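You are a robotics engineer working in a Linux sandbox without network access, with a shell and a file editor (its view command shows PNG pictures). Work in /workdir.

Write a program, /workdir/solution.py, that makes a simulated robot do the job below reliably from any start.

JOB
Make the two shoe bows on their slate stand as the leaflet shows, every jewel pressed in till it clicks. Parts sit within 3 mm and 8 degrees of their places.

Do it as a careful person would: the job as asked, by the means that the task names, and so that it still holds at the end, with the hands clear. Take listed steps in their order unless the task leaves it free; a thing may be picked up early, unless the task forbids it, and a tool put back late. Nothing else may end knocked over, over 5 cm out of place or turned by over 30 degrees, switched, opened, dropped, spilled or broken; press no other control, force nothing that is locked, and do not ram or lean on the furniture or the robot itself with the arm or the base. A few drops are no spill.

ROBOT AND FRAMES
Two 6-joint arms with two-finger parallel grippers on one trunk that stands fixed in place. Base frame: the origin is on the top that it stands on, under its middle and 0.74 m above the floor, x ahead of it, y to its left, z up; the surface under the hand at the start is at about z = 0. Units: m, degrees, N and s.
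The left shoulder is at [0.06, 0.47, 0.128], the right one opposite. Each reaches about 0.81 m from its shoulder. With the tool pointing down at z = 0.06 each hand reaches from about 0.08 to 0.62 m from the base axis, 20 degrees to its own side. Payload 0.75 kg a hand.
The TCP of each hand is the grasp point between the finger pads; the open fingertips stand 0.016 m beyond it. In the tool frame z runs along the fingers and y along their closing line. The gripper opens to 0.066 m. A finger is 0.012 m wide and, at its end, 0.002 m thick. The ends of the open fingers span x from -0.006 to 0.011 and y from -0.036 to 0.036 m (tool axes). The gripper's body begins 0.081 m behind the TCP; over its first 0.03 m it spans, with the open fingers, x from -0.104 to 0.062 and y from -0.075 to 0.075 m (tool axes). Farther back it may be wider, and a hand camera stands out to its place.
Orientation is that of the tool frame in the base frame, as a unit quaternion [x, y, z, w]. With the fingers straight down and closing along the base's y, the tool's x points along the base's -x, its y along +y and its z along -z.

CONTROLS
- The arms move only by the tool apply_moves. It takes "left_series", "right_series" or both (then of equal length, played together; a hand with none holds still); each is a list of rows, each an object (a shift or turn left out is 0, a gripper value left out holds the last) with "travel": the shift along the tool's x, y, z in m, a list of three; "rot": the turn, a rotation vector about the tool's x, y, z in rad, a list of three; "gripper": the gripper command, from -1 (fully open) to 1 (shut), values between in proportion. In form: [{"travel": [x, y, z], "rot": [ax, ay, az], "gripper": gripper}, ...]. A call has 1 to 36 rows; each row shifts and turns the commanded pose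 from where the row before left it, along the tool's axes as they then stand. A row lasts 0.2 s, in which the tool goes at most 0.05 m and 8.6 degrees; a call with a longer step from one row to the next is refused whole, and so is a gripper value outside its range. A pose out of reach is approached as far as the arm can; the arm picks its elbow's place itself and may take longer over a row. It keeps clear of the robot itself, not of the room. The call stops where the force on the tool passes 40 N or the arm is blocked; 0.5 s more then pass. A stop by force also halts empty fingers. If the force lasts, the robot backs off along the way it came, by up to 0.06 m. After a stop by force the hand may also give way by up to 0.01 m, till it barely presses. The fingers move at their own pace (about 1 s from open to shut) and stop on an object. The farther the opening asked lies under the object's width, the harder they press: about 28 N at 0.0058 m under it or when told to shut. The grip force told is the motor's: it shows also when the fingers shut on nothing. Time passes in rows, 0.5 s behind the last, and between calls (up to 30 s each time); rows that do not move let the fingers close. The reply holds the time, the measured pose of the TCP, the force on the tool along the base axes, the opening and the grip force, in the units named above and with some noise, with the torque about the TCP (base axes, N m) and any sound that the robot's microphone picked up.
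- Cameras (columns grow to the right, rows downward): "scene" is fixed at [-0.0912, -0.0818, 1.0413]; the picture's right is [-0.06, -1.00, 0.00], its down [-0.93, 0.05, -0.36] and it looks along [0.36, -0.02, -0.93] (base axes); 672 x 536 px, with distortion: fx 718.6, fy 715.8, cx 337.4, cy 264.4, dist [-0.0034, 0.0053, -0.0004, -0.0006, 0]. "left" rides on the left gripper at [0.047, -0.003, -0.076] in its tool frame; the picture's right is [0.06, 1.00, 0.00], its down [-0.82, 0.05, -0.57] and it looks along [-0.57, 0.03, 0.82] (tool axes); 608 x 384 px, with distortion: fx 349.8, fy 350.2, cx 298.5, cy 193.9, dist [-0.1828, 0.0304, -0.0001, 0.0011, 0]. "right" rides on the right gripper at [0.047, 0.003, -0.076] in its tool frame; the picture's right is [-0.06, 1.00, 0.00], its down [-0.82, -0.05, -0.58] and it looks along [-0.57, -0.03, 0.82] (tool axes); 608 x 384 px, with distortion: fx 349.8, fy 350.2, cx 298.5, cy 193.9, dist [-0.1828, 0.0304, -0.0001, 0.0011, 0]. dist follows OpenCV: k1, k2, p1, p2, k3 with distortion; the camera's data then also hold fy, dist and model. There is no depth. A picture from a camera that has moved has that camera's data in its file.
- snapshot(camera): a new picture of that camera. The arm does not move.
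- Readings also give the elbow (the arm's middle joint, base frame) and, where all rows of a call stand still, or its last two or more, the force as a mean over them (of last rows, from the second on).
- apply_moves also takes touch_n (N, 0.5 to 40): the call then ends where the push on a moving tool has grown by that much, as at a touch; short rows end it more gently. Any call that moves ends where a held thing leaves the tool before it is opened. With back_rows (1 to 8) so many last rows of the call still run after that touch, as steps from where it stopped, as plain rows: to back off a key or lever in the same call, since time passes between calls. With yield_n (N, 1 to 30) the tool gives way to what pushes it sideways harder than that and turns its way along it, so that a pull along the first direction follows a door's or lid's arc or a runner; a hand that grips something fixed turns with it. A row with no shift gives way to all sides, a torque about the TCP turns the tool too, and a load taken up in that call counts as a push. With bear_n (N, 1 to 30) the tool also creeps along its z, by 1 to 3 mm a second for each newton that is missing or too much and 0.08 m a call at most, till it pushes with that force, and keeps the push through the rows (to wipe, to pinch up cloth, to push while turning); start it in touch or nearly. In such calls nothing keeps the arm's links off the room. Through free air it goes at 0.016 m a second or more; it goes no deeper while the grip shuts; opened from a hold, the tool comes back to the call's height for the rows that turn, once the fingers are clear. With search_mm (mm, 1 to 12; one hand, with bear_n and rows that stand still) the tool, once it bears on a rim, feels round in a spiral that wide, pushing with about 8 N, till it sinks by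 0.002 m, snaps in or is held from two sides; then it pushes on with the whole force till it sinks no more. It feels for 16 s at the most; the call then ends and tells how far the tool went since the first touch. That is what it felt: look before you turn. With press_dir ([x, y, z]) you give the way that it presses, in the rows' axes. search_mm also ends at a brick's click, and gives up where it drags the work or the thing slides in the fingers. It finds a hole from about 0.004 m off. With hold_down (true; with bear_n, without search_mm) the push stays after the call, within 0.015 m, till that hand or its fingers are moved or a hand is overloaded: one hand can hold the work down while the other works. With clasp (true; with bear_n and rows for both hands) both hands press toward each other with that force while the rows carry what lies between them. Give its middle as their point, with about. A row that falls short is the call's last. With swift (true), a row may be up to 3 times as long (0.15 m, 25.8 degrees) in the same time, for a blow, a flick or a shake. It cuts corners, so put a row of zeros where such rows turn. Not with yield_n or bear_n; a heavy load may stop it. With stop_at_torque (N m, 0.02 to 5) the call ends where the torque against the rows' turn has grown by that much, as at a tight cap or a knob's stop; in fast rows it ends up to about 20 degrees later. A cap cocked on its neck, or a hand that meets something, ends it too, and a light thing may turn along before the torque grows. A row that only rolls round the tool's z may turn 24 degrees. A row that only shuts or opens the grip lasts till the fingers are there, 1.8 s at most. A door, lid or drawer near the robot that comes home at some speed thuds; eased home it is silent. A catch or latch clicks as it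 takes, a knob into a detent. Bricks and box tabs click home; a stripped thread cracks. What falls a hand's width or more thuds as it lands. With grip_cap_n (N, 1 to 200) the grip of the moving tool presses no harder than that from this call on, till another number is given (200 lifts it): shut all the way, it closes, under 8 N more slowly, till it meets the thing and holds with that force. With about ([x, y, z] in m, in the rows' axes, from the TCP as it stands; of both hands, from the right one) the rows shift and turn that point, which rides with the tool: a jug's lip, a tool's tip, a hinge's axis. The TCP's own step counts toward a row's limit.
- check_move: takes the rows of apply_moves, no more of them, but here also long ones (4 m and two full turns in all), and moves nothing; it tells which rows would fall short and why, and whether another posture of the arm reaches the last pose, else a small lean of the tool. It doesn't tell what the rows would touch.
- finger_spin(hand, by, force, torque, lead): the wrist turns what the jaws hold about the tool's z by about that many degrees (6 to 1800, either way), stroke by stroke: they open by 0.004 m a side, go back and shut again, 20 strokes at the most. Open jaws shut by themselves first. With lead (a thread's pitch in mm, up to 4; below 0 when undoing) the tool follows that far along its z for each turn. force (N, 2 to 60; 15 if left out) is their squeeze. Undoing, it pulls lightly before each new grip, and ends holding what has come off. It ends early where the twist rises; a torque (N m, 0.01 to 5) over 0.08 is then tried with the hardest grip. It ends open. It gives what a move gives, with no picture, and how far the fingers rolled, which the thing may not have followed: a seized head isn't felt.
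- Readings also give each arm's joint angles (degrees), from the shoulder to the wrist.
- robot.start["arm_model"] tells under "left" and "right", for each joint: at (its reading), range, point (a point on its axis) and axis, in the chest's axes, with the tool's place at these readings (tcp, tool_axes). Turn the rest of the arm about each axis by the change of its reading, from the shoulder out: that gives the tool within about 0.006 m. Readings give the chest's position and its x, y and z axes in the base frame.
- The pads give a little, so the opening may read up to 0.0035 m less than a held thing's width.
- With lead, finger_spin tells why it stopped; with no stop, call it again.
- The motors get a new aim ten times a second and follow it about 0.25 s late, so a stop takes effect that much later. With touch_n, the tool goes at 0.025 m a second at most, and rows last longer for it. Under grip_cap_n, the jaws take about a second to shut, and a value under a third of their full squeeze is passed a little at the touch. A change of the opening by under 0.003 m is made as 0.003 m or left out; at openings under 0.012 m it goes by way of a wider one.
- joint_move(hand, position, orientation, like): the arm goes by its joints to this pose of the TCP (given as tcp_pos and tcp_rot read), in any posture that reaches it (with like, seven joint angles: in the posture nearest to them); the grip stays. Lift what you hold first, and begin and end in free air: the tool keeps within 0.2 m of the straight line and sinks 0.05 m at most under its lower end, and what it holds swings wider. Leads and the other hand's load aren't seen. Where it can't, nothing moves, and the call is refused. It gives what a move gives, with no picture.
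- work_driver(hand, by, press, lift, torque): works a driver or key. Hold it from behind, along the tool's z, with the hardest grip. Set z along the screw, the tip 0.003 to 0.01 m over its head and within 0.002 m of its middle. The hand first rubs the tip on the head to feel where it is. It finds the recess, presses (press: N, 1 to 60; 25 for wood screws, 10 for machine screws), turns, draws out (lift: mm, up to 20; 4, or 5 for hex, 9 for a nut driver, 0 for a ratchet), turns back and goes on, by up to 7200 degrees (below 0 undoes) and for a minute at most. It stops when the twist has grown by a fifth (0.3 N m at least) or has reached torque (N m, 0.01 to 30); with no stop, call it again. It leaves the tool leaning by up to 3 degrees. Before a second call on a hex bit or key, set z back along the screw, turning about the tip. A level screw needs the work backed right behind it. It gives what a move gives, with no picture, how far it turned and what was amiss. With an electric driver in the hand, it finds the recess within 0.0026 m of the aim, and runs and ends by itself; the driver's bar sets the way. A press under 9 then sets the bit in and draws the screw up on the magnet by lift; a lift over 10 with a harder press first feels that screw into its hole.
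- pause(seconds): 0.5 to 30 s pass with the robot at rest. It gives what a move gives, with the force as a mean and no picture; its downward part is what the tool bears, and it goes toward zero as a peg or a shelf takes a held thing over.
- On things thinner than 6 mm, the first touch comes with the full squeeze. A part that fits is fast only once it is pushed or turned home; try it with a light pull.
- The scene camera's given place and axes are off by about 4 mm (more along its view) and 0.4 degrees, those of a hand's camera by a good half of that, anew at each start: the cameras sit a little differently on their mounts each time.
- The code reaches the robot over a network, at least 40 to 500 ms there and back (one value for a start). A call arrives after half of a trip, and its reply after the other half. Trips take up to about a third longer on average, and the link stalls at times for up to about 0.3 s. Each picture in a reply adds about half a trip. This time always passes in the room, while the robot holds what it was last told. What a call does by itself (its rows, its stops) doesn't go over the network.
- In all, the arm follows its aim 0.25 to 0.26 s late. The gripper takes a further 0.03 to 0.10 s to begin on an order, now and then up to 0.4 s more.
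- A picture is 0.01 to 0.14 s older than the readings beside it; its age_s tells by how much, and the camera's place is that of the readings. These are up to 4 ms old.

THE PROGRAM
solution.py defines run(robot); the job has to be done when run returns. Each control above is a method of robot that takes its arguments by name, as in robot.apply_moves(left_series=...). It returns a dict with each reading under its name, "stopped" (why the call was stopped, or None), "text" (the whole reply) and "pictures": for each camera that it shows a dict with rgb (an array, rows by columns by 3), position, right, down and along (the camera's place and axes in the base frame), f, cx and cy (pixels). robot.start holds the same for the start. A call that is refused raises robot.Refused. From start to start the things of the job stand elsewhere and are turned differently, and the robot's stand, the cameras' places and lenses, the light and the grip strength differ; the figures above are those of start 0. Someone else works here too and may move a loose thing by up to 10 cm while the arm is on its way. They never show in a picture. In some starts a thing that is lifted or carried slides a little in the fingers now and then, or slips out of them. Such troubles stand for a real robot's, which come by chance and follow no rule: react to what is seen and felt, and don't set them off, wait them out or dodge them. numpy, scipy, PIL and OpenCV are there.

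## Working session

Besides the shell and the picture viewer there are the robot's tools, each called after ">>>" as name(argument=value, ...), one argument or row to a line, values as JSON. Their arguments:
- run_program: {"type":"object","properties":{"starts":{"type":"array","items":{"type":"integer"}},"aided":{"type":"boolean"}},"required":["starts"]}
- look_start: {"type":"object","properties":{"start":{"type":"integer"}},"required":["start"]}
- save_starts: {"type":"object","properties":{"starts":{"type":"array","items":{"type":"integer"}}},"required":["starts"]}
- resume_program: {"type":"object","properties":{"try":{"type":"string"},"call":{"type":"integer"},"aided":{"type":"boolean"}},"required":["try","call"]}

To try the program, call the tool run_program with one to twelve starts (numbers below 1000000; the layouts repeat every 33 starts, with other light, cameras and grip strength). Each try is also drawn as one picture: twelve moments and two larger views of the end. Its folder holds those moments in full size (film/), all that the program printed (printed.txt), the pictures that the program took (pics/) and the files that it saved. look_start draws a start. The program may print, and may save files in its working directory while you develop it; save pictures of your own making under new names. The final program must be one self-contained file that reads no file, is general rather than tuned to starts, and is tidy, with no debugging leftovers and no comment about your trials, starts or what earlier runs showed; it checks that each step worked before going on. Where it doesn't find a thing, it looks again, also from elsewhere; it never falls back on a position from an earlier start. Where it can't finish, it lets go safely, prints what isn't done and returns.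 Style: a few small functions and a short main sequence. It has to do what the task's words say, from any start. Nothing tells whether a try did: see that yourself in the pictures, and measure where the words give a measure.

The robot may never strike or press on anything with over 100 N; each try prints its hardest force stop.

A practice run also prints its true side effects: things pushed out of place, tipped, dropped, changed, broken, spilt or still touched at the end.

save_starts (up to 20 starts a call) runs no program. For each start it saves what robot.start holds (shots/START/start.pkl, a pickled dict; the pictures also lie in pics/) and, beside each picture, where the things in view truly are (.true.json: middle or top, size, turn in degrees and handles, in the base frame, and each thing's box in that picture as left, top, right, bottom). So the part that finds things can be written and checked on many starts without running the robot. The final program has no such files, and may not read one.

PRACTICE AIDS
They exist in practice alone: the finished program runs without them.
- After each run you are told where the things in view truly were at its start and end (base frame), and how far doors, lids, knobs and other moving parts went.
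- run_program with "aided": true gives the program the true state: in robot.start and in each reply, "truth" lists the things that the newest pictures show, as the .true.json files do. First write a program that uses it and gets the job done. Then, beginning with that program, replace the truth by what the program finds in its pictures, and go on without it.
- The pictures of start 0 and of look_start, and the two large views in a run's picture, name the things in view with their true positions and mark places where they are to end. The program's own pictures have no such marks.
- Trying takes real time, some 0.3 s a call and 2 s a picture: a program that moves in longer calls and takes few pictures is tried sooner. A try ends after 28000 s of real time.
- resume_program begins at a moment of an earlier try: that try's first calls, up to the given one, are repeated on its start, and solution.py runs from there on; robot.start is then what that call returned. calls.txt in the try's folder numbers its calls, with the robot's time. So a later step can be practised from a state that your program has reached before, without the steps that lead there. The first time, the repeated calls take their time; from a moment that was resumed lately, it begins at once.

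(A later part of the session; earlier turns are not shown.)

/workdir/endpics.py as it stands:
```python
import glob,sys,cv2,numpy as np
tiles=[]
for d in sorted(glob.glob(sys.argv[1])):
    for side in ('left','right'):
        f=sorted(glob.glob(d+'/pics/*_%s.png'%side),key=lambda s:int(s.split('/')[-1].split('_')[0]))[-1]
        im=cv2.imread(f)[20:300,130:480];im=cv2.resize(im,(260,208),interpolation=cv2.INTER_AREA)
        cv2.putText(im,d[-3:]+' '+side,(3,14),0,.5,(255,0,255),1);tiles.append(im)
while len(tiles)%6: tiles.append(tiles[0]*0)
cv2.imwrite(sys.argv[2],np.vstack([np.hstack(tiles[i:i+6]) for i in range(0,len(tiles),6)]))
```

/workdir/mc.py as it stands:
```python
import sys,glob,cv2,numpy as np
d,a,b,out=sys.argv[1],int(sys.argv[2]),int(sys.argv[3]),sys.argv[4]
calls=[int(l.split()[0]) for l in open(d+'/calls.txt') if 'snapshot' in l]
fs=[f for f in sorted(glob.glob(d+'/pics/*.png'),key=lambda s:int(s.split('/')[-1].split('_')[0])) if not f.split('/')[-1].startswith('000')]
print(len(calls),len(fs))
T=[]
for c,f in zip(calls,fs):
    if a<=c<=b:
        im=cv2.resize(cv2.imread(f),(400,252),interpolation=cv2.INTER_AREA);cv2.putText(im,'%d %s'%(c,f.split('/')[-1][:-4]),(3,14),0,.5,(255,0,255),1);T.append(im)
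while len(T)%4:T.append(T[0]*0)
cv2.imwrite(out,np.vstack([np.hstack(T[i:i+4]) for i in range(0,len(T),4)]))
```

View /workdir/v/s217.png

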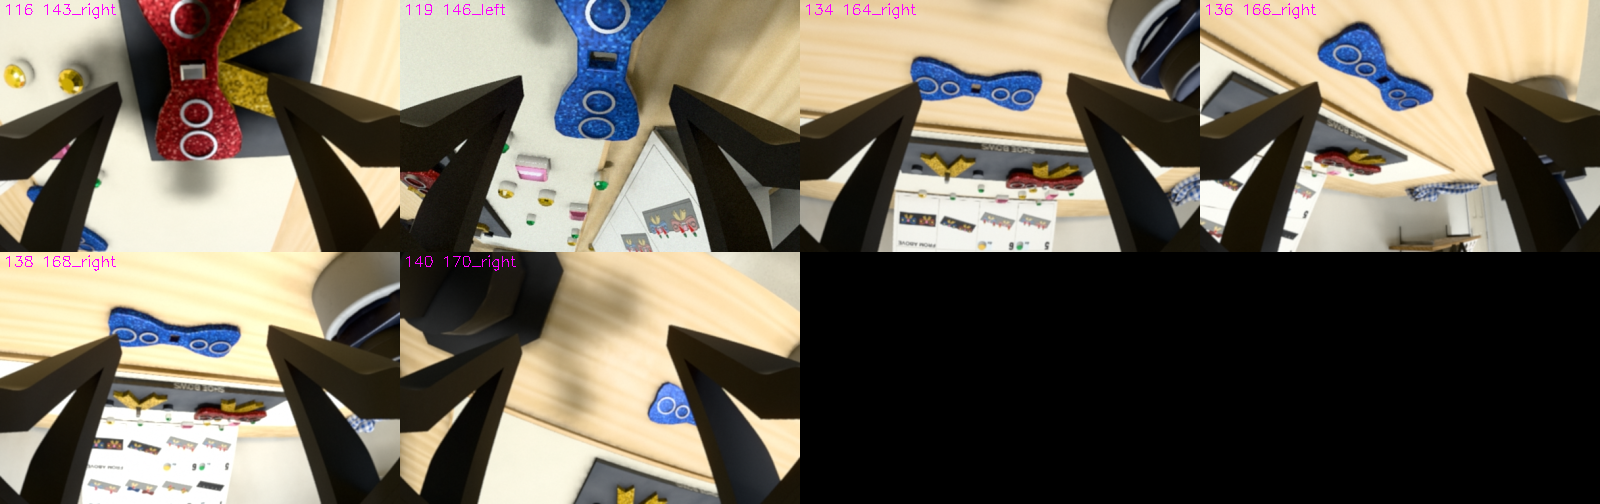

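```bash
cd /workdir && cmp solution.py sol_029.py && echo same && wc -l solution.py && python3 lint.py solution.py 1; grep -n "open(\|np.load\|pickle\|imwrite\|truth" solution.py | head; ls runs | tail -15
```

```text
same
2047 solution.py
unused []
unused args slate_outline ['view']
unused args finger_outline ['eye']
unused args outline ['view']
unused args way ['self']
2048 lines; 0 over 100
028_start209
028_start210
028_start211
029_start212
029_start213
029_start214
029_start215
029_start216
029_start217
029_start218
029_start219
029_start220
029_start221
029_start222
029_start223
```

>>> run_program(
  starts=[224,225,226,227,228,229,230,231,232,233,234,235],
)

```text
start 224: the program ran to its end; ended at 1019 s after 590 calls; force stops 0; side effects: none; picture: runs/030_start224/film.png
truly, at the start (base frame, m): ribbon tail middle [0.278, 0.277, 0.015], turned 55.0 degrees; glitter bow middle [0.38, -0.422, 0.016], turned -74.0 degrees; ribbon tail middle [0.192, -0.356, 0.012], turned -106.0 degrees; glitter bow middle [0.463, 0.218, 0.016], turned 81.0 degrees; knot jewel middle [0.481, 0.076, 0.018], turned -22.0 degrees; knot jewel middle [0.446, -0.23, 0.018], turned 165.0 degrees; round jewel middle [0.367, 0.032, 0.018], turned 74.0 degrees; round jewel middle [0.505, 0.018, 0.008], turned 169.0 degrees; round jewel middle [0.386, 0.085, 0.018], turned -145.0 degrees; round jewel middle [0.505, -0.238, 0.008], turned -39.0 degrees; round jewel middle [0.435, -0.034, 0.018], turned -158.0 degrees; round jewel middle [0.39, -0.051, 0.018], turned 90.0 degrees; round jewel middle [0.453, 0.12, 0.018], turned -138.0 degrees; round jewel middle [0.366, -0.219, 0.018], turned -108.0 degrees; slate bow stand middle [0.283, -0.08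, 0.028], turned -90.0 degrees; bow project board middle [0.345, -0.08, 0.005], turned -90.0 degrees
truly, at the end (base frame, m): ribbon tail middle [0.277, 0.002, 0.027], turned -90.0 degrees; glitter bow middle [0.301, 0.003, 0.037], turned -89.0 degrees; ribbon tail middle [0.278, -0.163, 0.027], turned -90.0 degrees; glitter bow middle [0.302, -0.162, 0.037], turned 90.0 degrees; knot jewel middle [0.301, 0.003, 0.048], turned -89.0 degrees; knot jewel middle [0.301, -0.163, 0.048], turned -90.0 degrees; round jewel middle [0.302, -0.023, 0.048], turned -2.0 degrees; round jewel middle [0.302, -0.136, 0.048], turned 109.0 degrees; round jewel middle [0.301, 0.029, 0.048], turned 142.0 degrees; round jewel middle [0.302, -0.188, 0.048], turned 62.0 degrees; round jewel middle [0.302, -0.047, 0.048], turned -144.0 degrees; round jewel middle [0.302, -0.112, 0.048], turned 117.0 degrees; round jewel middle [0.301, 0.053, 0.048], turned 160.0 degrees; round jewel middle [0.302, -0.212, 0.048], turned -63.0 degrees; napkin middle [0.341, 0.511, 0.016], its own corners [[0.477, 0.509, 0.001], [0.377, 0.469, 0.002], [0.251, 0.572, 0.001], [0.357, 0.633, 0.001]], 31% lying open; blue t-shirt middle [0.379, -0.695, 0.036], its own corners (two of the hem, then the upper outer ends) [[0.375, -0.616, 0.005], [0.383, -0.688, 0.005], [0.281, -0.744, 0.005], [0.456, -0.64, 0.005]], the middle of its top edge [0.356, -0.779, 0.009], 20% lying open
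Both bows stand on the slate, and every jewel has clicked home.

start 225: the program ran to its end; ended at 972 s after 512 calls; force stops 0; side effects: none; picture: runs/030_start225/film.png
truly, at the start (base frame, m): ribbon tail middle [0.213, 0.37, 0.015], turned -136.0 degrees; glitter bow middle [0.344, -0.352, 0.016], turned -32.0 degrees; ribbon tail middle [0.18, -0.267, 0.011], turned -70.0 degrees; glitter bow middle [0.461, 0.334, 0.016], turned 35.0 degrees; knot jewel middle [0.449, 0.215, 0.018], turned -162.0 degrees; knot jewel middle [0.442, 0.132, 0.018], turned 17.0 degrees; round jewel middle [0.383, 0.154, 0.018], turned -31.0 degrees; round jewel middle [0.405, 0.219, 0.018], turned -80.0 degrees; round jewel middle [0.386, -0.113, 0.018], turned 174.0 degrees; round jewel middle [0.456, 0.173, 0.018], turned 2.0 degrees; round jewel middle [0.446, -0.01, 0.018], turned -105.0 degrees; round jewel middle [0.375, 0.06, 0.018], turned 174.0 degrees; round jewel middle [0.505, 0.049, 0.009], turned -133.0 degrees; round jewel middle [0.39, -0.067, 0.018], turned 90.0 degrees; blue t-shirt middle [0.379, -0.595, 0.036], its own corners (two of the hem, then the upper outer ends) [[0.375, -0.516, 0.005], [0.383, -0.588, 0.005], [0.281, -0.644, 0.005], [0.456, -0.54, 0.005]], the middle of its top edge [0.356, -0.679, 0.009], 20% lying open; laundry tub middle [0.37, -0.592, 0.045], turned 0.0 degrees
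truly, at the end (base frame, m): ribbon tail middle [0.278, 0.103, 0.027], turned -90.0 degrees; glitter bow middle [0.301, 0.102, 0.037], turned 90.0 degrees; ribbon tail middle [0.278, -0.063, 0.027], turned -90.0 degrees; glitter bow middle [0.302, -0.063, 0.037], turned -88.0 degrees; knot jewel middle [0.301, 0.103, 0.048], turned 90.0 degrees; knot jewel middle [0.301, -0.063, 0.048], turned -90.0 degrees; round jewel middle [0.301, -0.037, 0.048], turned -89.0 degrees; round jewel middle [0.301, 0.128, 0.048], turned -170.0 degrees; round jewel middle [0.302, -0.089, 0.048], turned -141.0 degrees; round jewel middle [0.301, 0.076, 0.048], turned -86.0 degrees; round jewel middle [0.3, -0.013, 0.048], turned -89.0 degrees; round jewel middle [0.301, 0.152, 0.048], turned 130.0 degrees; round jewel middle [0.301, 0.052, 0.048], turned -12.0 degrees; round jewel middle [0.303, -0.113, 0.048], turned 89.0 degrees; blue t-shirt middle [0.379, -0.595, 0.036], its own corners (two of the hem, then the upper outer ends) [[0.375, -0.516, 0.005], [0.383, -0.588, 0.005], [0.281, -0.644, 0.005], [0.456, -0.54, 0.005]], the middle of its top edge [0.356, -0.679, 0.009], 20% lying open; laundry tub middle [0.37, -0.592, 0.045], turned 0.0 degrees
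Both bows stand on the slate, and every jewel has clicked home.

start 226: the program ran to its end; ended at 1328 s after 694 calls; force stops 0; side effects: none; picture: runs/030_start226/film.png
truly, at the start (base frame, m): ribbon tail middle [0.189, 0.155, 0.011], turned 134.0 degrees; glitter bow middle [0.341, -0.415, 0.016], turned -76.0 degrees; ribbon tail middle [0.184, -0.321, 0.011], turned -94.0 degrees; glitter bow middle [0.446, 0.244, 0.016], turned -138.0 degrees; knot jewel middle [0.473, -0.05, 0.018], turned 90.0 degrees; knot jewel middle [0.482, -0.147, 0.018], turned -77.0 degrees; round jewel middle [0.39, 0.007, 0.018], turned 90.0 degrees; round jewel middle [0.506, 0.0, 0.009], turned -145.0 degrees; round jewel middle [0.374, 0.046, 0.018], turned -47.0 degrees; round jewel middle [0.461, 0.064, 0.018], turned -24.0 degrees; round jewel middle [0.426, 0.079, 0.018], turned -74.0 degrees; round jewel middle [0.39, -0.051, 0.018], turned 90.0 degrees; round jewel middle [0.447, -0.203, 0.018], turned -38.0 degrees; round jewel middle [0.503, -0.319, 0.009], turned 85.0 degrees; slate bow stand middle [0.283, -0.08, 0.028], turned -90.0 degrees; bow project board middle [0.345, -0.08, 0.005], turned -90.0 degrees
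truly, at the end (base frame, m): ribbon tail middle [0.277, 0.004, 0.027], turned -90.0 degrees; glitter bow middle [0.301, 0.003, 0.037], turned -90.0 degrees; ribbon tail middle [0.278, -0.163, 0.027], turned -89.0 degrees; glitter bow middle [0.302, -0.163, 0.037], turned 91.0 degrees; knot jewel middle [0.301, 0.003, 0.048], turned 90.0 degrees; knot jewel middle [0.302, -0.163, 0.048], turned -90.0 degrees; round jewel middle [0.302, -0.137, 0.048], turned 124.0 degrees; round jewel middle [0.302, -0.189, 0.048], turned -121.0 degrees; round jewel middle [0.301, -0.023, 0.048], turned -149.0 degrees; round jewel middle [0.301, 0.029, 0.048], turned -74.0 degrees; round jewel middle [0.301, 0.053, 0.048], turned -159.0 degrees; round jewel middle [0.301, -0.047, 0.048], turned 65.0 degrees; round jewel middle [0.302, -0.113, 0.048], turned -35.0 degrees; round jewel middle [0.303, -0.213, 0.048], turned -43.0 degrees; napkin middle [0.34, 0.511, 0.016], its own corners [[0.476, 0.509, 0.001], [0.377, 0.47, 0.002], [0.25, 0.572, 0.001], [0.356, 0.633, 0.001]], 31% lying open; slate bow stand middle [0.284, -0.08, 0.028], turned -90.0 degrees
Trouble: the right arm stopped in row 5 (right hand): the held thing left the tool; the commanded pose is now the measured one.
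Both bows stand on the slate, and every jewel has clicked home.

start 227: the program ran to its end; ended at 782 s after 464 calls; force stops 0; side effects: none; picture: runs/030_start227/film.png
truly, at the start (base frame, m): ribbon tail middle [0.247, 0.186, 0.015], turned -21.0 degrees; glitter bow middle [0.453, -0.441, 0.016], turned -10.0 degrees; ribbon tail middle [0.307, -0.325, 0.015], turned -5.0 degrees; glitter bow middle [0.405, 0.156, 0.016], turned -21.0 degrees; knot jewel middle [0.447, 0.07, 0.018], turned -88.0 degrees; knot jewel middle [0.467, -0.163, 0.018], turned 16.0 degrees; round jewel middle [0.387, 0.085, 0.018], turned -116.0 degrees; round jewel middle [0.493, 0.022, 0.008], turned -86.0 degrees; round jewel middle [0.366, -0.119, 0.018], turned -87.0 degrees; round jewel middle [0.475, -0.27, 0.018], turned 80.0 degrees; round jewel middle [0.437, -0.044, 0.018], turned 178.0 degrees; round jewel middle [0.379, -0.031, 0.018], turned 11.0 degrees; round jewel middle [0.47, -0.118, 0.018], turned -121.0 degrees; round jewel middle [0.369, -0.192, 0.018], turned -29.0 degrees; slate bow stand middle [0.283, -0.08, 0.028], turned -90.0 degrees; bow project board middle [0.345, -0.08, 0.005], turned -90.0 degrees
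truly, at the end (base frame, m): ribbon tail middle [0.278, 0.003, 0.027], turned -90.0 degrees; glitter bow middle [0.302, 0.004, 0.037], turned 89.0 degrees; ribbon tail middle [0.278, -0.162, 0.027], turned -90.0 degrees; glitter bow middle [0.301, -0.162, 0.037], turned -91.0 degrees; knot jewel middle [0.302, 0.003, 0.048], turned -90.0 degrees; knot jewel middle [0.302, -0.163, 0.048], turned 90.0 degrees; round jewel middle [0.302, 0.03, 0.048], turned 122.0 degrees; round jewel middle [0.302, -0.022, 0.048], turned -170.0 degrees; round jewel middle [0.302, -0.136, 0.048], turned 4.0 degrees; round jewel middle [0.301, -0.188, 0.048], turned 166.0 degrees; round jewel middle [0.301, -0.046, 0.048], turned -170.0 degrees; round jewel middle [0.303, 0.054, 0.048], turned 26.0 degrees; round jewel middle [0.302, -0.112, 0.048], turned -67.0 degrees; round jewel middle [0.3, -0.212, 0.048], turned 24.0 degrees; blue t-shirt middle [0.38, -0.695, 0.036], its own corners (two of the hem, then the upper outer ends) [[0.375, -0.616, 0.005], [0.383, -0.688, 0.005], [0.281, -0.744, 0.005], [0.456, -0.64, 0.005]], the middle of its top edge [0.357, -0.779, 0.009], 20% lying open; laundry tub middle [0.37, -0.692, 0.045], turned 0.0 degrees
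Both bows stand on the slate, and every jewel has clicked home.

start 228: the program ran to its end; ended at 872 s after 464 calls; force stops 0; side effects: none; picture: runs/030_start228/film.png
truly, at the start (base frame, m): ribbon tail middle [0.279, 0.238, 0.015], turned -126.0 degrees; glitter bow middle [0.353, -0.386, 0.016], turned 34.0 degrees; ribbon tail middle [0.191, -0.345, 0.012], turned -179.0 degrees; glitter bow middle [0.493, 0.186, 0.015], turned -49.0 degrees; knot jewel middle [0.426, 0.037, 0.018], turned 21.0 degrees; knot jewel middle [0.464, -0.272, 0.018], turned 6.0 degrees; round jewel middle [0.369, 0.037, 0.018], turned -104.0 degrees; round jewel middle [0.477, -0.213, 0.018], turned -76.0 degrees; round jewel middle [0.39, -0.159, 0.018], turned 90.0 degrees; round jewel middle [0.411, -0.212, 0.018], turned -88.0 degrees; round jewel middle [0.441, -0.01, 0.018], turned -86.0 degrees; round jewel middle [0.368, -0.055, 0.018], turned 178.0 degrees; round jewel middle [0.454, -0.103, 0.018], turned 173.0 degrees; round jewel middle [0.372, -0.23, 0.018], turned -98.0 degrees; slate bow stand middle [0.283, -0.13, 0.028], turned -90.0 degrees; bow project board middle [0.345, -0.13, 0.005], turned -90.0 degrees
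truly, at the end (base frame, m): ribbon tail middle [0.278, -0.047, 0.027], turned -90.0 degrees; glitter bow middle [0.301, -0.047, 0.037], turned 90.0 degrees; ribbon tail middle [0.279, -0.213, 0.027], turned -89.0 degrees; glitter bow middle [0.302, -0.213, 0.037], turned -90.0 degrees; knot jewel middle [0.302, -0.047, 0.048], turned -90.0 degrees; knot jewel middle [0.302, -0.213, 0.048], turned 90.0 degrees; round jewel middle [0.301, -0.021, 0.048], turned -45.0 degrees; round jewel middle [0.302, -0.239, 0.048], turned -61.0 degrees; round jewel middle [0.301, -0.073, 0.048], turned -167.0 degrees; round jewel middle [0.302, -0.187, 0.048], turned 16.0 degrees; round jewel middle [0.302, 0.003, 0.048], turned -70.0 degrees; round jewel middle [0.301, -0.097, 0.048], turned -125.0 degrees; round jewel middle [0.302, -0.163, 0.048], turned -112.0 degrees; round jewel middle [0.302, -0.263, 0.048], turned -142.0 degrees; napkin middle [0.34, 0.461, 0.016], its own corners [[0.476, 0.459, 0.001], [0.377, 0.42, 0.002], [0.25, 0.522, 0.001], [0.356, 0.583, 0.001]], 31% lying open; slate bow stand middle [0.284, -0.13, 0.028], turned -90.0 degrees
Both bows stand on the slate, and every jewel has clicked home.

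start 229: the program ran to its end; ended at 901 s after 572 calls; force stops 0; side effects: none; picture: runs/030_start229/film.png
truly, at the start (base frame, m): ribbon tail middle [0.255, 0.314, 0.015], turned -179.0 degrees; glitter bow middle [0.406, -0.338, 0.016], turned -165.0 degrees; ribbon tail middle [0.226, -0.275, 0.015], turned -70.0 degrees; glitter bow middle [0.397, 0.326, 0.016], turned -4.0 degrees; knot jewel middle [0.411, 0.191, 0.018], turned -60.0 degrees; knot jewel middle [0.475, -0.167, 0.018], turned 7.0 degrees; round jewel middle [0.366, 0.138, 0.018], turned 161.0 degrees; round jewel middle [0.473, -0.032, 0.018], turned 79.0 degrees; round jewel middle [0.4, 0.04, 0.018], turned -15.0 degrees; round jewel middle [0.427, 0.08, 0.018], turned -41.0 degrees; round jewel middle [0.464, 0.188, 0.018], turned -22.0 degrees; round jewel middle [0.39, 0.089, 0.018], turned 138.0 degrees; round jewel middle [0.472, -0.072, 0.018], turned -4.0 degrees; round jewel middle [0.462, -0.213, 0.018], turned 178.0 degrees; slate bow stand middle [0.283, 0.02, 0.028], turned -90.0 degrees; bow project board middle [0.345, 0.02, 0.005], turned -90.0 degrees
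truly, at the end (base frame, m): ribbon tail middle [0.278, 0.102, 0.027], turned -90.0 degrees; glitter bow middle [0.301, 0.102, 0.037], turned -91.0 degrees; ribbon tail middle [0.278, -0.063, 0.027], turned -89.0 degrees; glitter bow middle [0.301, -0.063, 0.037], turned -90.0 degrees; knot jewel middle [0.301, 0.103, 0.048], turned -90.0 degrees; knot jewel middle [0.302, -0.063, 0.048], turned 89.0 degrees; round jewel middle [0.302, 0.128, 0.048], turned -155.0 degrees; round jewel middle [0.301, -0.089, 0.048], turned 121.0 degrees; round jewel middle [0.301, -0.037, 0.048], turned -47.0 degrees; round jewel middle [0.301, 0.076, 0.048], turned 1.0 degrees; round jewel middle [0.303, 0.152, 0.048], turned -15.0 degrees; round jewel middle [0.3, 0.052, 0.048], turned 164.0 degrees; round jewel middle [0.301, -0.013, 0.048], turned -6.0 degrees; round jewel middle [0.301, -0.113, 0.048], turned -125.0 degrees; blue t-shirt middle [0.38, -0.595, 0.036], its own corners (two of the hem, then the upper outer ends) [[0.375, -0.516, 0.005], [0.383, -0.588, 0.005], [0.281, -0.644, 0.005], [0.456, -0.54, 0.005]], the middle of its top edge [0.357, -0.679, 0.009], 20% lying open; laundry tub middle [0.37, -0.592, 0.045], turned 0.0 degrees
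Trouble: the yellow jewel is no longer where it was seen.
Both bows stand on the slate, and every jewel has clicked home.

start 230: the program ran to its end; ended at 910 s after 509 calls; force stops 0; side effects: none; picture: runs/030_start230/film.png
truly, at the start (base frame, m): ribbon tail middle [0.248, 0.184, 0.015], turned 159.0 degrees; glitter bow middle [0.443, -0.466, 0.016], turned -172.0 degrees; ribbon tail middle [0.211, -0.415, 0.015], turned 75.0 degrees; glitter bow middle [0.449, 0.192, 0.016], turned 3.0 degrees; knot jewel middle [0.471, -0.141, 0.018], turned -6.0 degrees; knot jewel middle [0.436, -0.262, 0.018], turned 89.0 degrees; round jewel middle [0.399, -0.109, 0.018], turned 43.0 degrees; round jewel middle [0.402, -0.185, 0.018], turned -12.0 degrees; round jewel middle [0.469, -0.077, 0.018], turned -129.0 degrees; round jewel middle [0.476, 0.069, 0.018], turned 54.0 degrees; round jewel middle [0.366, -0.002, 0.018], turned 6.0 degrees; round jewel middle [0.43, -0.301, 0.018], turned 47.0 degrees; round jewel middle [0.38, -0.256, 0.018], turned 77.0 degrees; bow project board middle [0.345, -0.13, 0.005], turned -90.0 degrees; slate bow stand middle [0.283, -0.13, 0.028], turned -90.0 degrees; bow leaflet middle [0.609, -0.131, 0.133], turned -92.0 degrees
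truly, at the end (base frame, m): ribbon tail middle [0.278, -0.047, 0.027], turned -90.0 degrees; glitter bow middle [0.302, -0.047, 0.037], turned -90.0 degrees; ribbon tail middle [0.279, -0.213, 0.027], turned -90.0 degrees; glitter bow middle [0.302, -0.212, 0.037], turned -90.0 degrees; knot jewel middle [0.302, -0.047, 0.048], turned 90.0 degrees; knot jewel middle [0.302, -0.213, 0.048], turned 90.0 degrees; round jewel middle [0.302, -0.073, 0.048], turned -2.0 degrees; round jewel middle [0.302, -0.186, 0.048], turned -57.0 degrees; round jewel middle [0.302, -0.238, 0.048], turned 59.0 degrees; round jewel middle [0.302, -0.021, 0.048], turned -101.0 degrees; round jewel middle [0.302, 0.003, 0.048], turned 55.0 degrees; round jewel middle [0.302, -0.097, 0.048], turned -26.0 degrees; round jewel middle [0.302, -0.262, 0.048], turned 45.0 degrees; round jewel middle [0.302, -0.162, 0.048], turned 77.0 degrees; napkin middle [0.341, 0.461, 0.016], its own corners [[0.477, 0.459, 0.001], [0.377, 0.419, 0.002], [0.251, 0.522, 0.001], [0.357, 0.583, 0.001]], 31% lying open; slate bow stand middle [0.284, -0.13, 0.028], turned -90.0 degrees
Trouble: the tail is no longer where it was seen.
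Both bows stand on the slate, and every jewel has clicked home.

start 231: the program ran to its end; ended at 1076 s after 548 calls; force stops 0; side effects: none; picture: runs/030_start231/film.png
truly, at the start (base frame, m): ribbon tail middle [0.241, 0.161, 0.015], turned -121.0 degrees; glitter bow middle [0.4, -0.453, 0.016], turned -102.0 degrees; ribbon tail middle [0.275, -0.339, 0.015], turned -32.0 degrees; glitter bow middle [0.43, 0.199, 0.016], turned 38.0 degrees; knot jewel middle [0.468, 0.086, 0.018], turned -174.0 degrees; knot jewel middle [0.416, -0.211, 0.018], turned -54.0 degrees; round jewel middle [0.367, 0.089, 0.018], turned 134.0 degrees; round jewel middle [0.429, 0.114, 0.018], turned 77.0 degrees; round jewel middle [0.37, -0.11, 0.018], turned 67.0 degrees; round jewel middle [0.461, -0.204, 0.018], turned -104.0 degrees; round jewel middle [0.427, 0.044, 0.018], turned 133.0 degrees; round jewel middle [0.396, -0.011, 0.018], turned -54.0 degrees; round jewel middle [0.467, 0.036, 0.018], turned 44.0 degrees; round jewel middle [0.39, 0.036, 0.018], turned 90.0 degrees; slate bow stand middle [0.283, -0.08, 0.028], turned -90.0 degrees; bow project board middle [0.345, -0.08, 0.005], turned -90.0 degrees
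truly, at the end (base frame, m): ribbon tail middle [0.278, 0.002, 0.027], turned -90.0 degrees; glitter bow middle [0.301, 0.002, 0.037], turned -89.0 degrees; ribbon tail middle [0.278, -0.163, 0.027], turned -90.0 degrees; glitter bow middle [0.302, -0.163, 0.037], turned -89.0 degrees; knot jewel middle [0.301, 0.003, 0.048], turned 90.0 degrees; knot jewel middle [0.301, -0.163, 0.048], turned -90.0 degrees; round jewel middle [0.302, -0.024, 0.048], turned 87.0 degrees; round jewel middle [0.3, 0.028, 0.048], turned 13.0 degrees; round jewel middle [0.302, -0.137, 0.048], turned 8.0 degrees; round jewel middle [0.302, -0.189, 0.048], turned -148.0 degrees; round jewel middle [0.3, 0.052, 0.048], turned 88.0 degrees; round jewel middle [0.303, -0.213, 0.048], turned -55.0 degrees; round jewel middle [0.302, -0.113, 0.048], turned 21.0 degrees; round jewel middle [0.302, -0.048, 0.048], turned -24.0 degrees; slate bow stand middle [0.283, -0.08, 0.028], turned -90.0 degrees; bow project board middle [0.345, -0.08, 0.005], turned -90.0 degrees
Trouble: the tail is no longer where it was seen.
Both bows stand on the slate, and every jewel has clicked home.

start 232: the program ran to its end; ended at 908 s after 561 calls; force stops 0; side effects: none; picture: runs/030_start232/film.png
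truly, at the start (base frame, m): ribbon tail middle [0.186, 0.272, 0.011], turned 87.0 degrees; glitter bow middle [0.393, -0.338, 0.016], turned -105.0 degrees; ribbon tail middle [0.265, -0.34, 0.015], turned 89.0 degrees; glitter bow middle [0.438, 0.29, 0.016], turned -100.0 degrees; knot jewel middle [0.42, 0.12, 0.018], turned -90.0 degrees; knot jewel middle [0.472, 0.048, 0.018], turned 96.0 degrees; round jewel middle [0.395, 0.17, 0.018], turned 131.0 degrees; round jewel middle [0.421, -0.133, 0.018], turned -154.0 degrees; round jewel middle [0.376, -0.229, 0.018], turned 57.0 degrees; round jewel middle [0.478, -0.061, 0.018], turned 57.0 degrees; round jewel middle [0.482, 0.106, 0.018], turned 37.0 degrees; round jewel middle [0.392, -0.039, 0.018], turned 32.0 degrees; round jewel middle [0.43, 0.167, 0.018], turned -89.0 degrees; round jewel middle [0.38, 0.092, 0.018], turned 48.0 degrees; slate bow stand middle [0.283, -0.03, 0.028], turned -90.0 degrees; bow project board middle [0.345, -0.03, 0.005], turned -90.0 degrees
truly, at the end (base frame, m): ribbon tail middle [0.278, 0.052, 0.027], turned -90.0 degrees; glitter bow middle [0.301, 0.053, 0.037], turned -90.0 degrees; ribbon tail middle [0.278, -0.113, 0.027], turned -90.0 degrees; glitter bow middle [0.302, -0.114, 0.037], turned -90.0 degrees; knot jewel middle [0.301, 0.053, 0.048], turned -89.0 degrees; knot jewel middle [0.301, -0.113, 0.048], turned 91.0 degrees; round jewel middle [0.301, 0.079, 0.048], turned 173.0 degrees; round jewel middle [0.302, -0.088, 0.048], turned 163.0 degrees; round jewel middle [0.302, -0.14, 0.048], turned 12.0 degrees; round jewel middle [0.301, 0.027, 0.048], turned 102.0 degrees; round jewel middle [0.301, 0.003, 0.048], turned 6.0 degrees; round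 jewel middle [0.302, -0.164, 0.048], turned -1.0 degrees; round jewel middle [0.301, 0.103, 0.048], turned -75.0 degrees; round jewel middle [0.302, -0.064, 0.048], turned 48.0 degrees; napkin middle [0.34, 0.561, 0.016], its own corners [[0.476, 0.559, 0.001], [0.377, 0.52, 0.002], [0.25, 0.622, 0.001], [0.356, 0.683, 0.001]], 31% lying open; blue t-shirt middle [0.38, -0.645, 0.036], its own corners (two of the hem, then the upper outer ends) [[0.375, -0.566, 0.005], [0.383, -0.638, 0.005], [0.281, -0.694, 0.005], [0.456, -0.59, 0.005]], the middle of its top edge [0.357, -0.729, 0.009], 20% lying open
Trouble: the tail is no longer where it was seen.
Both bows stand on the slate, and every jewel has clicked home.

start 233: the program ran to its end; ended at 1013 s after 655 calls; force stops 0; side effects: none; picture: runs/030_start233/film.png
truly, at the start (base frame, m): ribbon tail middle [0.175, 0.07, 0.009], turned 31.0 degrees; glitter bow middle [0.436, -0.54, 0.016], turned -151.0 degrees; ribbon tail middle [0.255, -0.457, 0.015], turned -18.0 degrees; glitter bow middle [0.48, 0.131, 0.016], turned 142.0 degrees; knot jewel middle [0.407, -0.169, 0.018], turned -164.0 degrees; knot jewel middle [0.452, -0.331, 0.018], turned 116.0 degrees; round jewel middle [0.393, -0.07, 0.018], turned 84.0 degrees; round jewel middle [0.458, -0.379, 0.018], turned -131.0 degrees; round jewel middle [0.394, -0.378, 0.018], turned 3.0 degrees; round jewel middle [0.442, -0.225, 0.018], turned 99.0 degrees; round jewel middle [0.404, -0.017, 0.018], turned 77.0 degrees; round jewel middle [0.365, -0.335, 0.018], turned -107.0 degrees; round jewel middle [0.478, -0.049, 0.018], turned 73.0 degrees; round jewel middle [0.366, -0.159, 0.018], turned 16.0 degrees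; slate bow stand middle [0.283, -0.18, 0.028], turned -90.0 degrees; bow project board middle [0.345, -0.18, 0.005], turned -90.0 degrees
truly, at the end (base frame, m): ribbon tail middle [0.278, -0.097, 0.027], turned -89.0 degrees; glitter bow middle [0.301, -0.098, 0.037], turned -89.0 degrees; ribbon tail middle [0.278, -0.263, 0.027], turned -89.0 degrees; glitter bow middle [0.302, -0.263, 0.037], turned 90.0 degrees; knot jewel middle [0.301, -0.097, 0.048], turned -90.0 degrees; knot jewel middle [0.302, -0.263, 0.048], turned 90.0 degrees; round jewel middle [0.3, -0.072, 0.048], turned 41.0 degrees; round jewel middle [0.302, -0.289, 0.048], turned -147.0 degrees; round jewel middle [0.302, -0.237, 0.048], turned -10.0 degrees; round jewel middle [0.301, -0.124, 0.048], turned 74.0 degrees; round jewel middle [0.3, -0.048, 0.048], turned 95.0 degrees; round jewel middle [0.301, -0.313, 0.048], turned -21.0 degrees; round jewel middle [0.301, -0.148, 0.048], turned 91.0 degrees; round jewel middle [0.302, -0.213, 0.048], turned 106.0 degrees; napkin middle [0.34, 0.411, 0.016], its own corners [[0.476, 0.409, 0.001], [0.377, 0.37, 0.002], [0.25, 0.472, 0.001], [0.356, 0.533, 0.001]], 31% lying open; slate bow stand middle [0.283, -0.18, 0.028], turned -90.0 degrees
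Trouble: the green jewel does not sit in its place.
Both bows stand on the slate, and every jewel has clicked home.

start 234: the program ran to its end; ended at 991 s after 575 calls; force stops 0; side effects: none; picture: runs/030_start234/film.png
truly, at the start (base frame, m): ribbon tail middle [0.241, 0.265, 0.015], turned -172.0 degrees; glitter bow middle [0.473, -0.387, 0.016], turned -54.0 degrees; ribbon tail middle [0.21, -0.37, 0.015], turned 121.0 degrees; glitter bow middle [0.411, 0.281, 0.016], turned -23.0 degrees; knot jewel middle [0.412, 0.051, 0.018], turned -24.0 degrees; knot jewel middle [0.495, -0.192, 0.014], turned -87.0 degrees; round jewel middle [0.367, -0.232, 0.018], turned -13.0 degrees; round jewel middle [0.406, -0.22, 0.018], turned 24.0 degrees; round jewel middle [0.399, -0.162, 0.018], turned -30.0 degrees; round jewel middle [0.46, 0.008, 0.018], turned -108.0 degrees; round jewel middle [0.504, -0.078, 0.009], turned 40.0 degrees; round jewel middle [0.386, -0.024, 0.018], turned -109.0 degrees; round jewel middle [0.468, -0.131, 0.018], turned 44.0 degrees; round jewel middle [0.37, -0.294, 0.018], turned 19.0 degrees; slate bow stand middle [0.283, -0.08, 0.028], turned -90.0 degrees; bow project board middle [0.345, -0.08, 0.005], turned -90.0 degrees
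truly, at the end (base frame, m): glitter bow middle [0.302, 0.004, 0.037], turned 90.0 degrees; ribbon tail middle [0.279, -0.163, 0.027], turned -90.0 degrees; glitter bow middle [0.302, -0.162, 0.037], turned -89.0 degrees; knot jewel middle [0.301, 0.003, 0.048], turned -89.0 degrees; knot jewel middle [0.301, -0.163, 0.048], turned 90.0 degrees; round jewel middle [0.302, -0.188, 0.048], turned -57.0 degrees; round jewel middle [0.301, -0.136, 0.048], turned -19.0 degrees; round jewel middle [0.302, 0.03, 0.048], turned -152.0 degrees; round jewel middle [0.302, -0.046, 0.048], turned 146.0 degrees; round jewel middle [0.302, 0.054, 0.048], turned -138.0 degrees; round jewel middle [0.301, -0.112, 0.048], turned 31.0 degrees; round jewel middle [0.303, -0.212, 0.048], turned 20.0 degrees; napkin middle [0.341, 0.511, 0.016], its own corners [[0.477, 0.509, 0.001], [0.377, 0.469, 0.002], [0.251, 0.572, 0.001], [0.357, 0.633, 0.001]], 31% lying open; slate bow stand middle [0.283, -0.08, 0.028], turned -90.0 degrees; bow project board middle [0.345, -0.08, 0.005], turned -90.0 degrees; blue t-shirt middle [0.379, -0.695, 0.036], its own corners (two of the hem, then the upper outer ends) [[0.375, -0.616, 0.005], [0.383, -0.688, 0.005], [0.281, -0.744, 0.005], [0.456, -0.64, 0.005]], the middle of its top edge [0.356, -0.779, 0.009], 20% lying open
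Both bows stand on the slate, and every jewel has clicked home.

start 235: the program ran to its end; ended at 953 s after 488 calls; force stops 0; side effects: none; picture: runs/030_start235/film.png
truly, at the start (base frame, m): ribbon tail middle [0.2, 0.166, 0.014], turned -61.0 degrees; glitter bow middle [0.445, -0.366, 0.016], turned -114.0 degrees; ribbon tail middle [0.19, -0.319, 0.012], turned -157.0 degrees; glitter bow middle [0.354, 0.278, 0.016], turned -55.0 degrees; knot jewel middle [0.454, 0.009, 0.018], turned 12.0 degrees; knot jewel middle [0.467, -0.259, 0.018], turned 79.0 degrees; round jewel middle [0.376, 0.05, 0.018], turned 161.0 degrees; round jewel middle [0.505, -0.199, 0.007], turned -109.0 degrees; round jewel middle [0.358, -0.307, 0.018], turned -54.0 degrees; round jewel middle [0.481, -0.095, 0.018], turned -2.0 degrees; round jewel middle [0.483, -0.045, 0.018], turned 160.0 degrees; round jewel middle [0.39, -0.051, 0.018], turned 90.0 degrees; round jewel middle [0.449, -0.211, 0.018], turned 167.0 degrees; round jewel middle [0.365, -0.162, 0.018], turned -152.0 degrees; slate bow stand middle [0.283, -0.08, 0.028], turned -90.0 degrees; bow project board middle [0.345, -0.08, 0.005], turned -90.0 degrees
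truly, at the end (base frame, m): ribbon tail middle [0.278, 0.003, 0.027], turned -89.0 degrees; glitter bow middle [0.301, 0.003, 0.037], turned -89.0 degrees; ribbon tail middle [0.278, -0.162, 0.027], turned -90.0 degrees; glitter bow middle [0.302, -0.163, 0.037], turned 90.0 degrees; knot jewel middle [0.302, 0.003, 0.048], turned 91.0 degrees; knot jewel middle [0.302, -0.163, 0.048], turned 91.0 degrees; round jewel middle [0.301, 0.029, 0.048], turned 57.0 degrees; round jewel middle [0.302, -0.137, 0.048], turned 123.0 degrees; round jewel middle [0.302, -0.189, 0.048], turned -83.0 degrees; round jewel middle [0.302, -0.023, 0.048], turned 13.0 degrees; round jewel middle [0.301, 0.053, 0.048], turned 176.0 degrees; round jewel middle [0.302, -0.047, 0.048], turned 75.0 degrees; round jewel middle [0.302, -0.213, 0.048], turned 169.0 degrees; round jewel middle [0.301, -0.113, 0.048], turned -63.0 degrees; napkin middle [0.341, 0.511, 0.016], its own corners [[0.477, 0.509, 0.001], [0.377, 0.469, 0.002], [0.251, 0.572, 0.001], [0.357, 0.633, 0.001]], 31% lying open; blue t-shirt middle [0.379, -0.695, 0.036], its own corners (two of the hem, then the upper outer ends) [[0.375, -0.616, 0.005], [0.383, -0.688, 0.005], [0.281, -0.744, 0.005], [0.456, -0.64, 0.005]], the middle of its top edge [0.356, -0.779, 0.009], 20% lying open
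Both bows stand on the slate, and every jewel has clicked home.
```

```bash
cd /workdir && python3 endpics.py 'runs/030_*' v/end030.png; ls runs/030_start234 runs/030_start234/film; cat runs/030_start234/printed.txt; ls runs/030_start234/pics | tail -8
```

```text
runs/030_start234:
calls.txt
film
film.png
pics
printed.txt
solution.py

runs/030_start234/film:
00_0s.png
01_33s.png
02_96s.png
03_129s.png
04_189s.png
05_238s.png
06_327s.png
07_404s.png
08_557s.png
09_688s.png
10_897s.png
11_991s.png
Both bows stand on the slate, and every jewel has clicked home.
610_right.json
610_right.png
612_right.json
612_right.png
622_right.json
622_right.png
624_right.json
624_right.png
```

View /workdir/runs/030_start234/film.png

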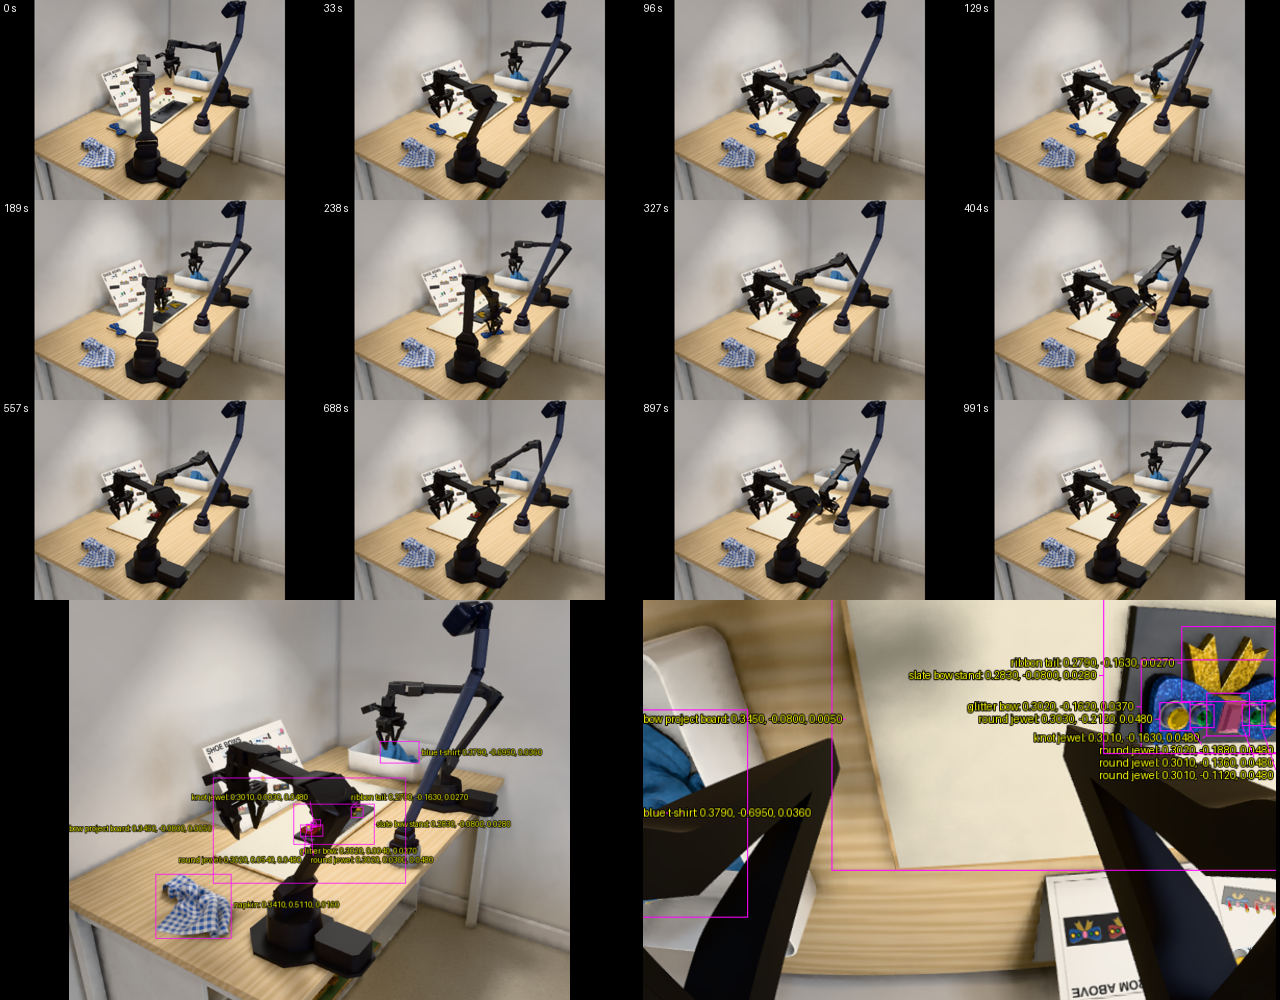

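View /workdir/v/end030.png

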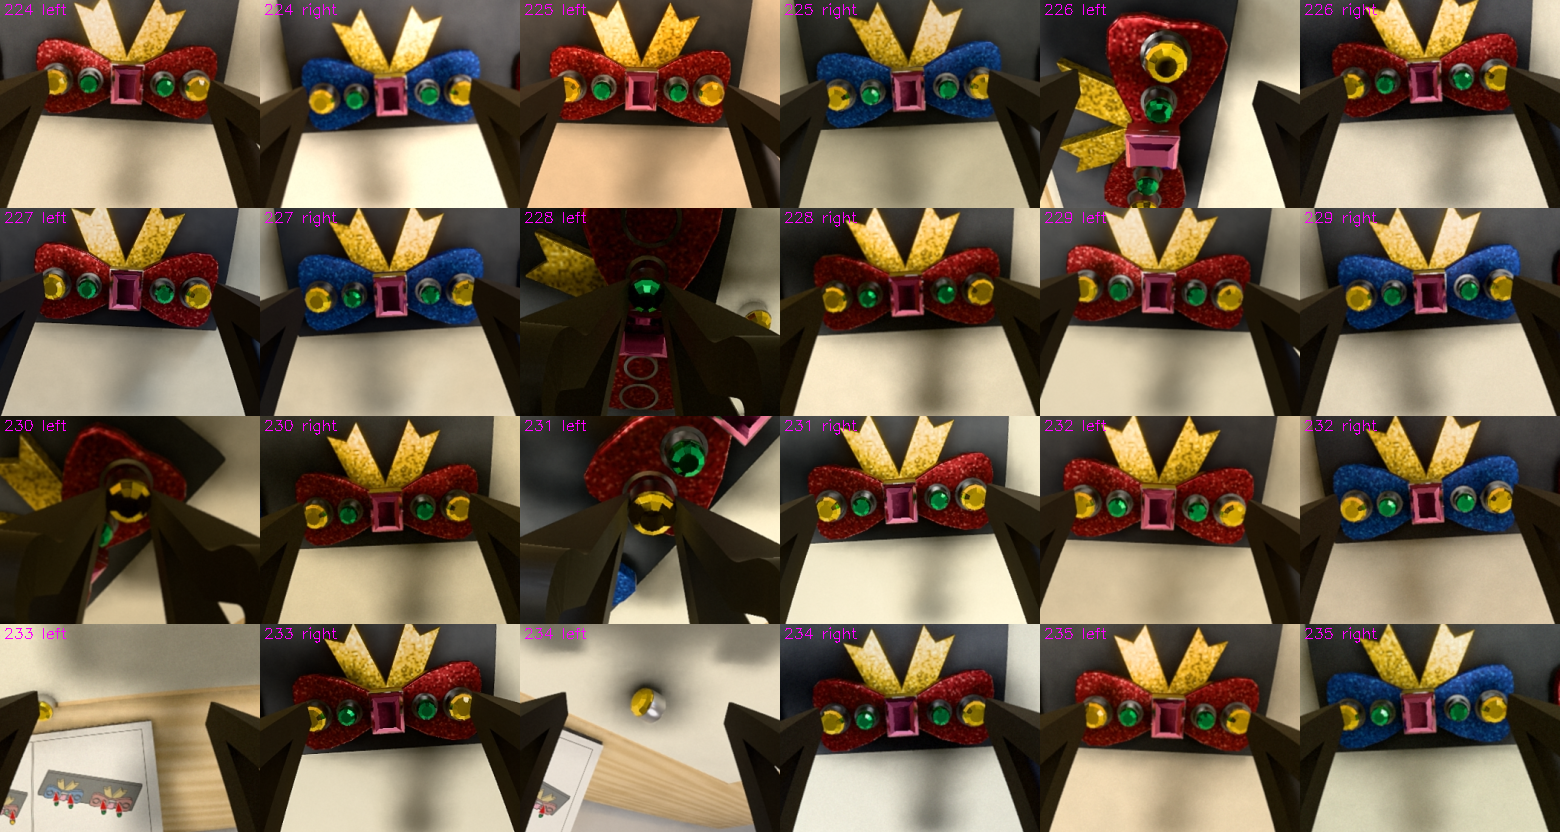

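```bash
cd /workdir && python3 mc.py runs/030_start234 600 630 v/s234.png; cat endpics.py | head -30
```

```text
123 123
import glob,sys,cv2,numpy as np
tiles=[]
for d in sorted(glob.glob(sys.argv[1])):
    for side in ('left','right'):
        f=sorted(glob.glob(d+'/pics/*_%s.png'%side),key=lambda s:int(s.split('/')[-1].split('_')[0]))[-1]
        im=cv2.imread(f)[20:300,130:480];im=cv2.resize(im,(260,208),interpolation=cv2.INTER_AREA)
        cv2.putText(im,d[-3:]+' '+side,(3,14),0,.5,(255,0,255),1);tiles.append(im)
while len(tiles)%6: tiles.append(tiles[0]*0)
cv2.imwrite(sys.argv[2],np.vstack([np.hstack(tiles[i:i+6]) for i in range(0,len(tiles),6)]))Traceback (most recent call last):
  File "/workdir/mc.py", line 11, in <module>
    cv2.imwrite(out,np.vstack([np.hstack(T[i:i+4]) for i in range(0,len(T),4)]))
                    ~~~~~~~~~^^^^^^^^^^^^^^^^^^^^^^^^^^^^^^^^^^^^^^^^^^^^^^^^^^
    return _nx.concatenate(arrs, 0, dtype=dtype, casting=casting)
           ~~~~~~~~~~~~~~~^^^^^^^^^^^^^^^^^^^^^^^^^^^^^^^^^^^^^^^
ValueError: need at least one array to concatenate
```

```bash
cd /workdir && cat mc.py; python3 - <<'E'
import cv2,numpy as np,glob
def last(d):
    return sorted(glob.glob(d+'/pics/*_right.png'),key=lambda s:int(s.split('/')[-1].split('_')[0]))[-1]
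ims=[]
for n in (234,231):
    im=cv2.imread(last('runs/030_start%d'%n))[0:240,130:480]
    im=cv2.resize(im,None,fx=2.2,fy=2.2,interpolation=cv2.INTER_CUBIC)
    cv2.putText(im,str(n),(5,25),0,.8,(255,0,255),2);ims.append(im)
cv2.imwrite('v/s234.png',np.hstack(ims))
E
grep -n -i "left the tool\|stopped" runs/030_start226/calls.txt | head; head -5 runs/030_start233/calls.txt; grep -n "does not sit in its place" solution.py
```

```text
import sys,glob,cv2,numpy as np
d,a,b,out=sys.argv[1],int(sys.argv[2]),int(sys.argv[3]),sys.argv[4]
calls=[int(l.split()[0]) for l in open(d+'/calls.txt') if 'snapshot' in l]
fs=[f for f in sorted(glob.glob(d+'/pics/*.png'),key=lambda s:int(s.split('/')[-1].split('_')[0])) if not f.split('/')[-1].startswith('000')]
print(len(calls),len(fs))
T=[]
for c,f in zip(calls,fs):
    if a<=c<=b:
        im=cv2.resize(cv2.imread(f),(400,252),interpolation=cv2.INTER_AREA);cv2.putText(im,'%d %s'%(c,f.split('/')[-1][:-4]),(3,14),0,.5,(255,0,255),1);T.append(im)
while len(T)%4:T.append(T[0]*0)
cv2.imwrite(out,np.vstack([np.hstack(T[i:i+4]) for i in range(0,len(T),4)]))
1 2.9 s apply_moves
2 5.0 s apply_moves
3 5.1 s snapshot
4 8.2 s apply_moves
5 8.4 s snapshot
1855:        raise Trouble(f"the {part.kind.name} does not sit in its place")
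```

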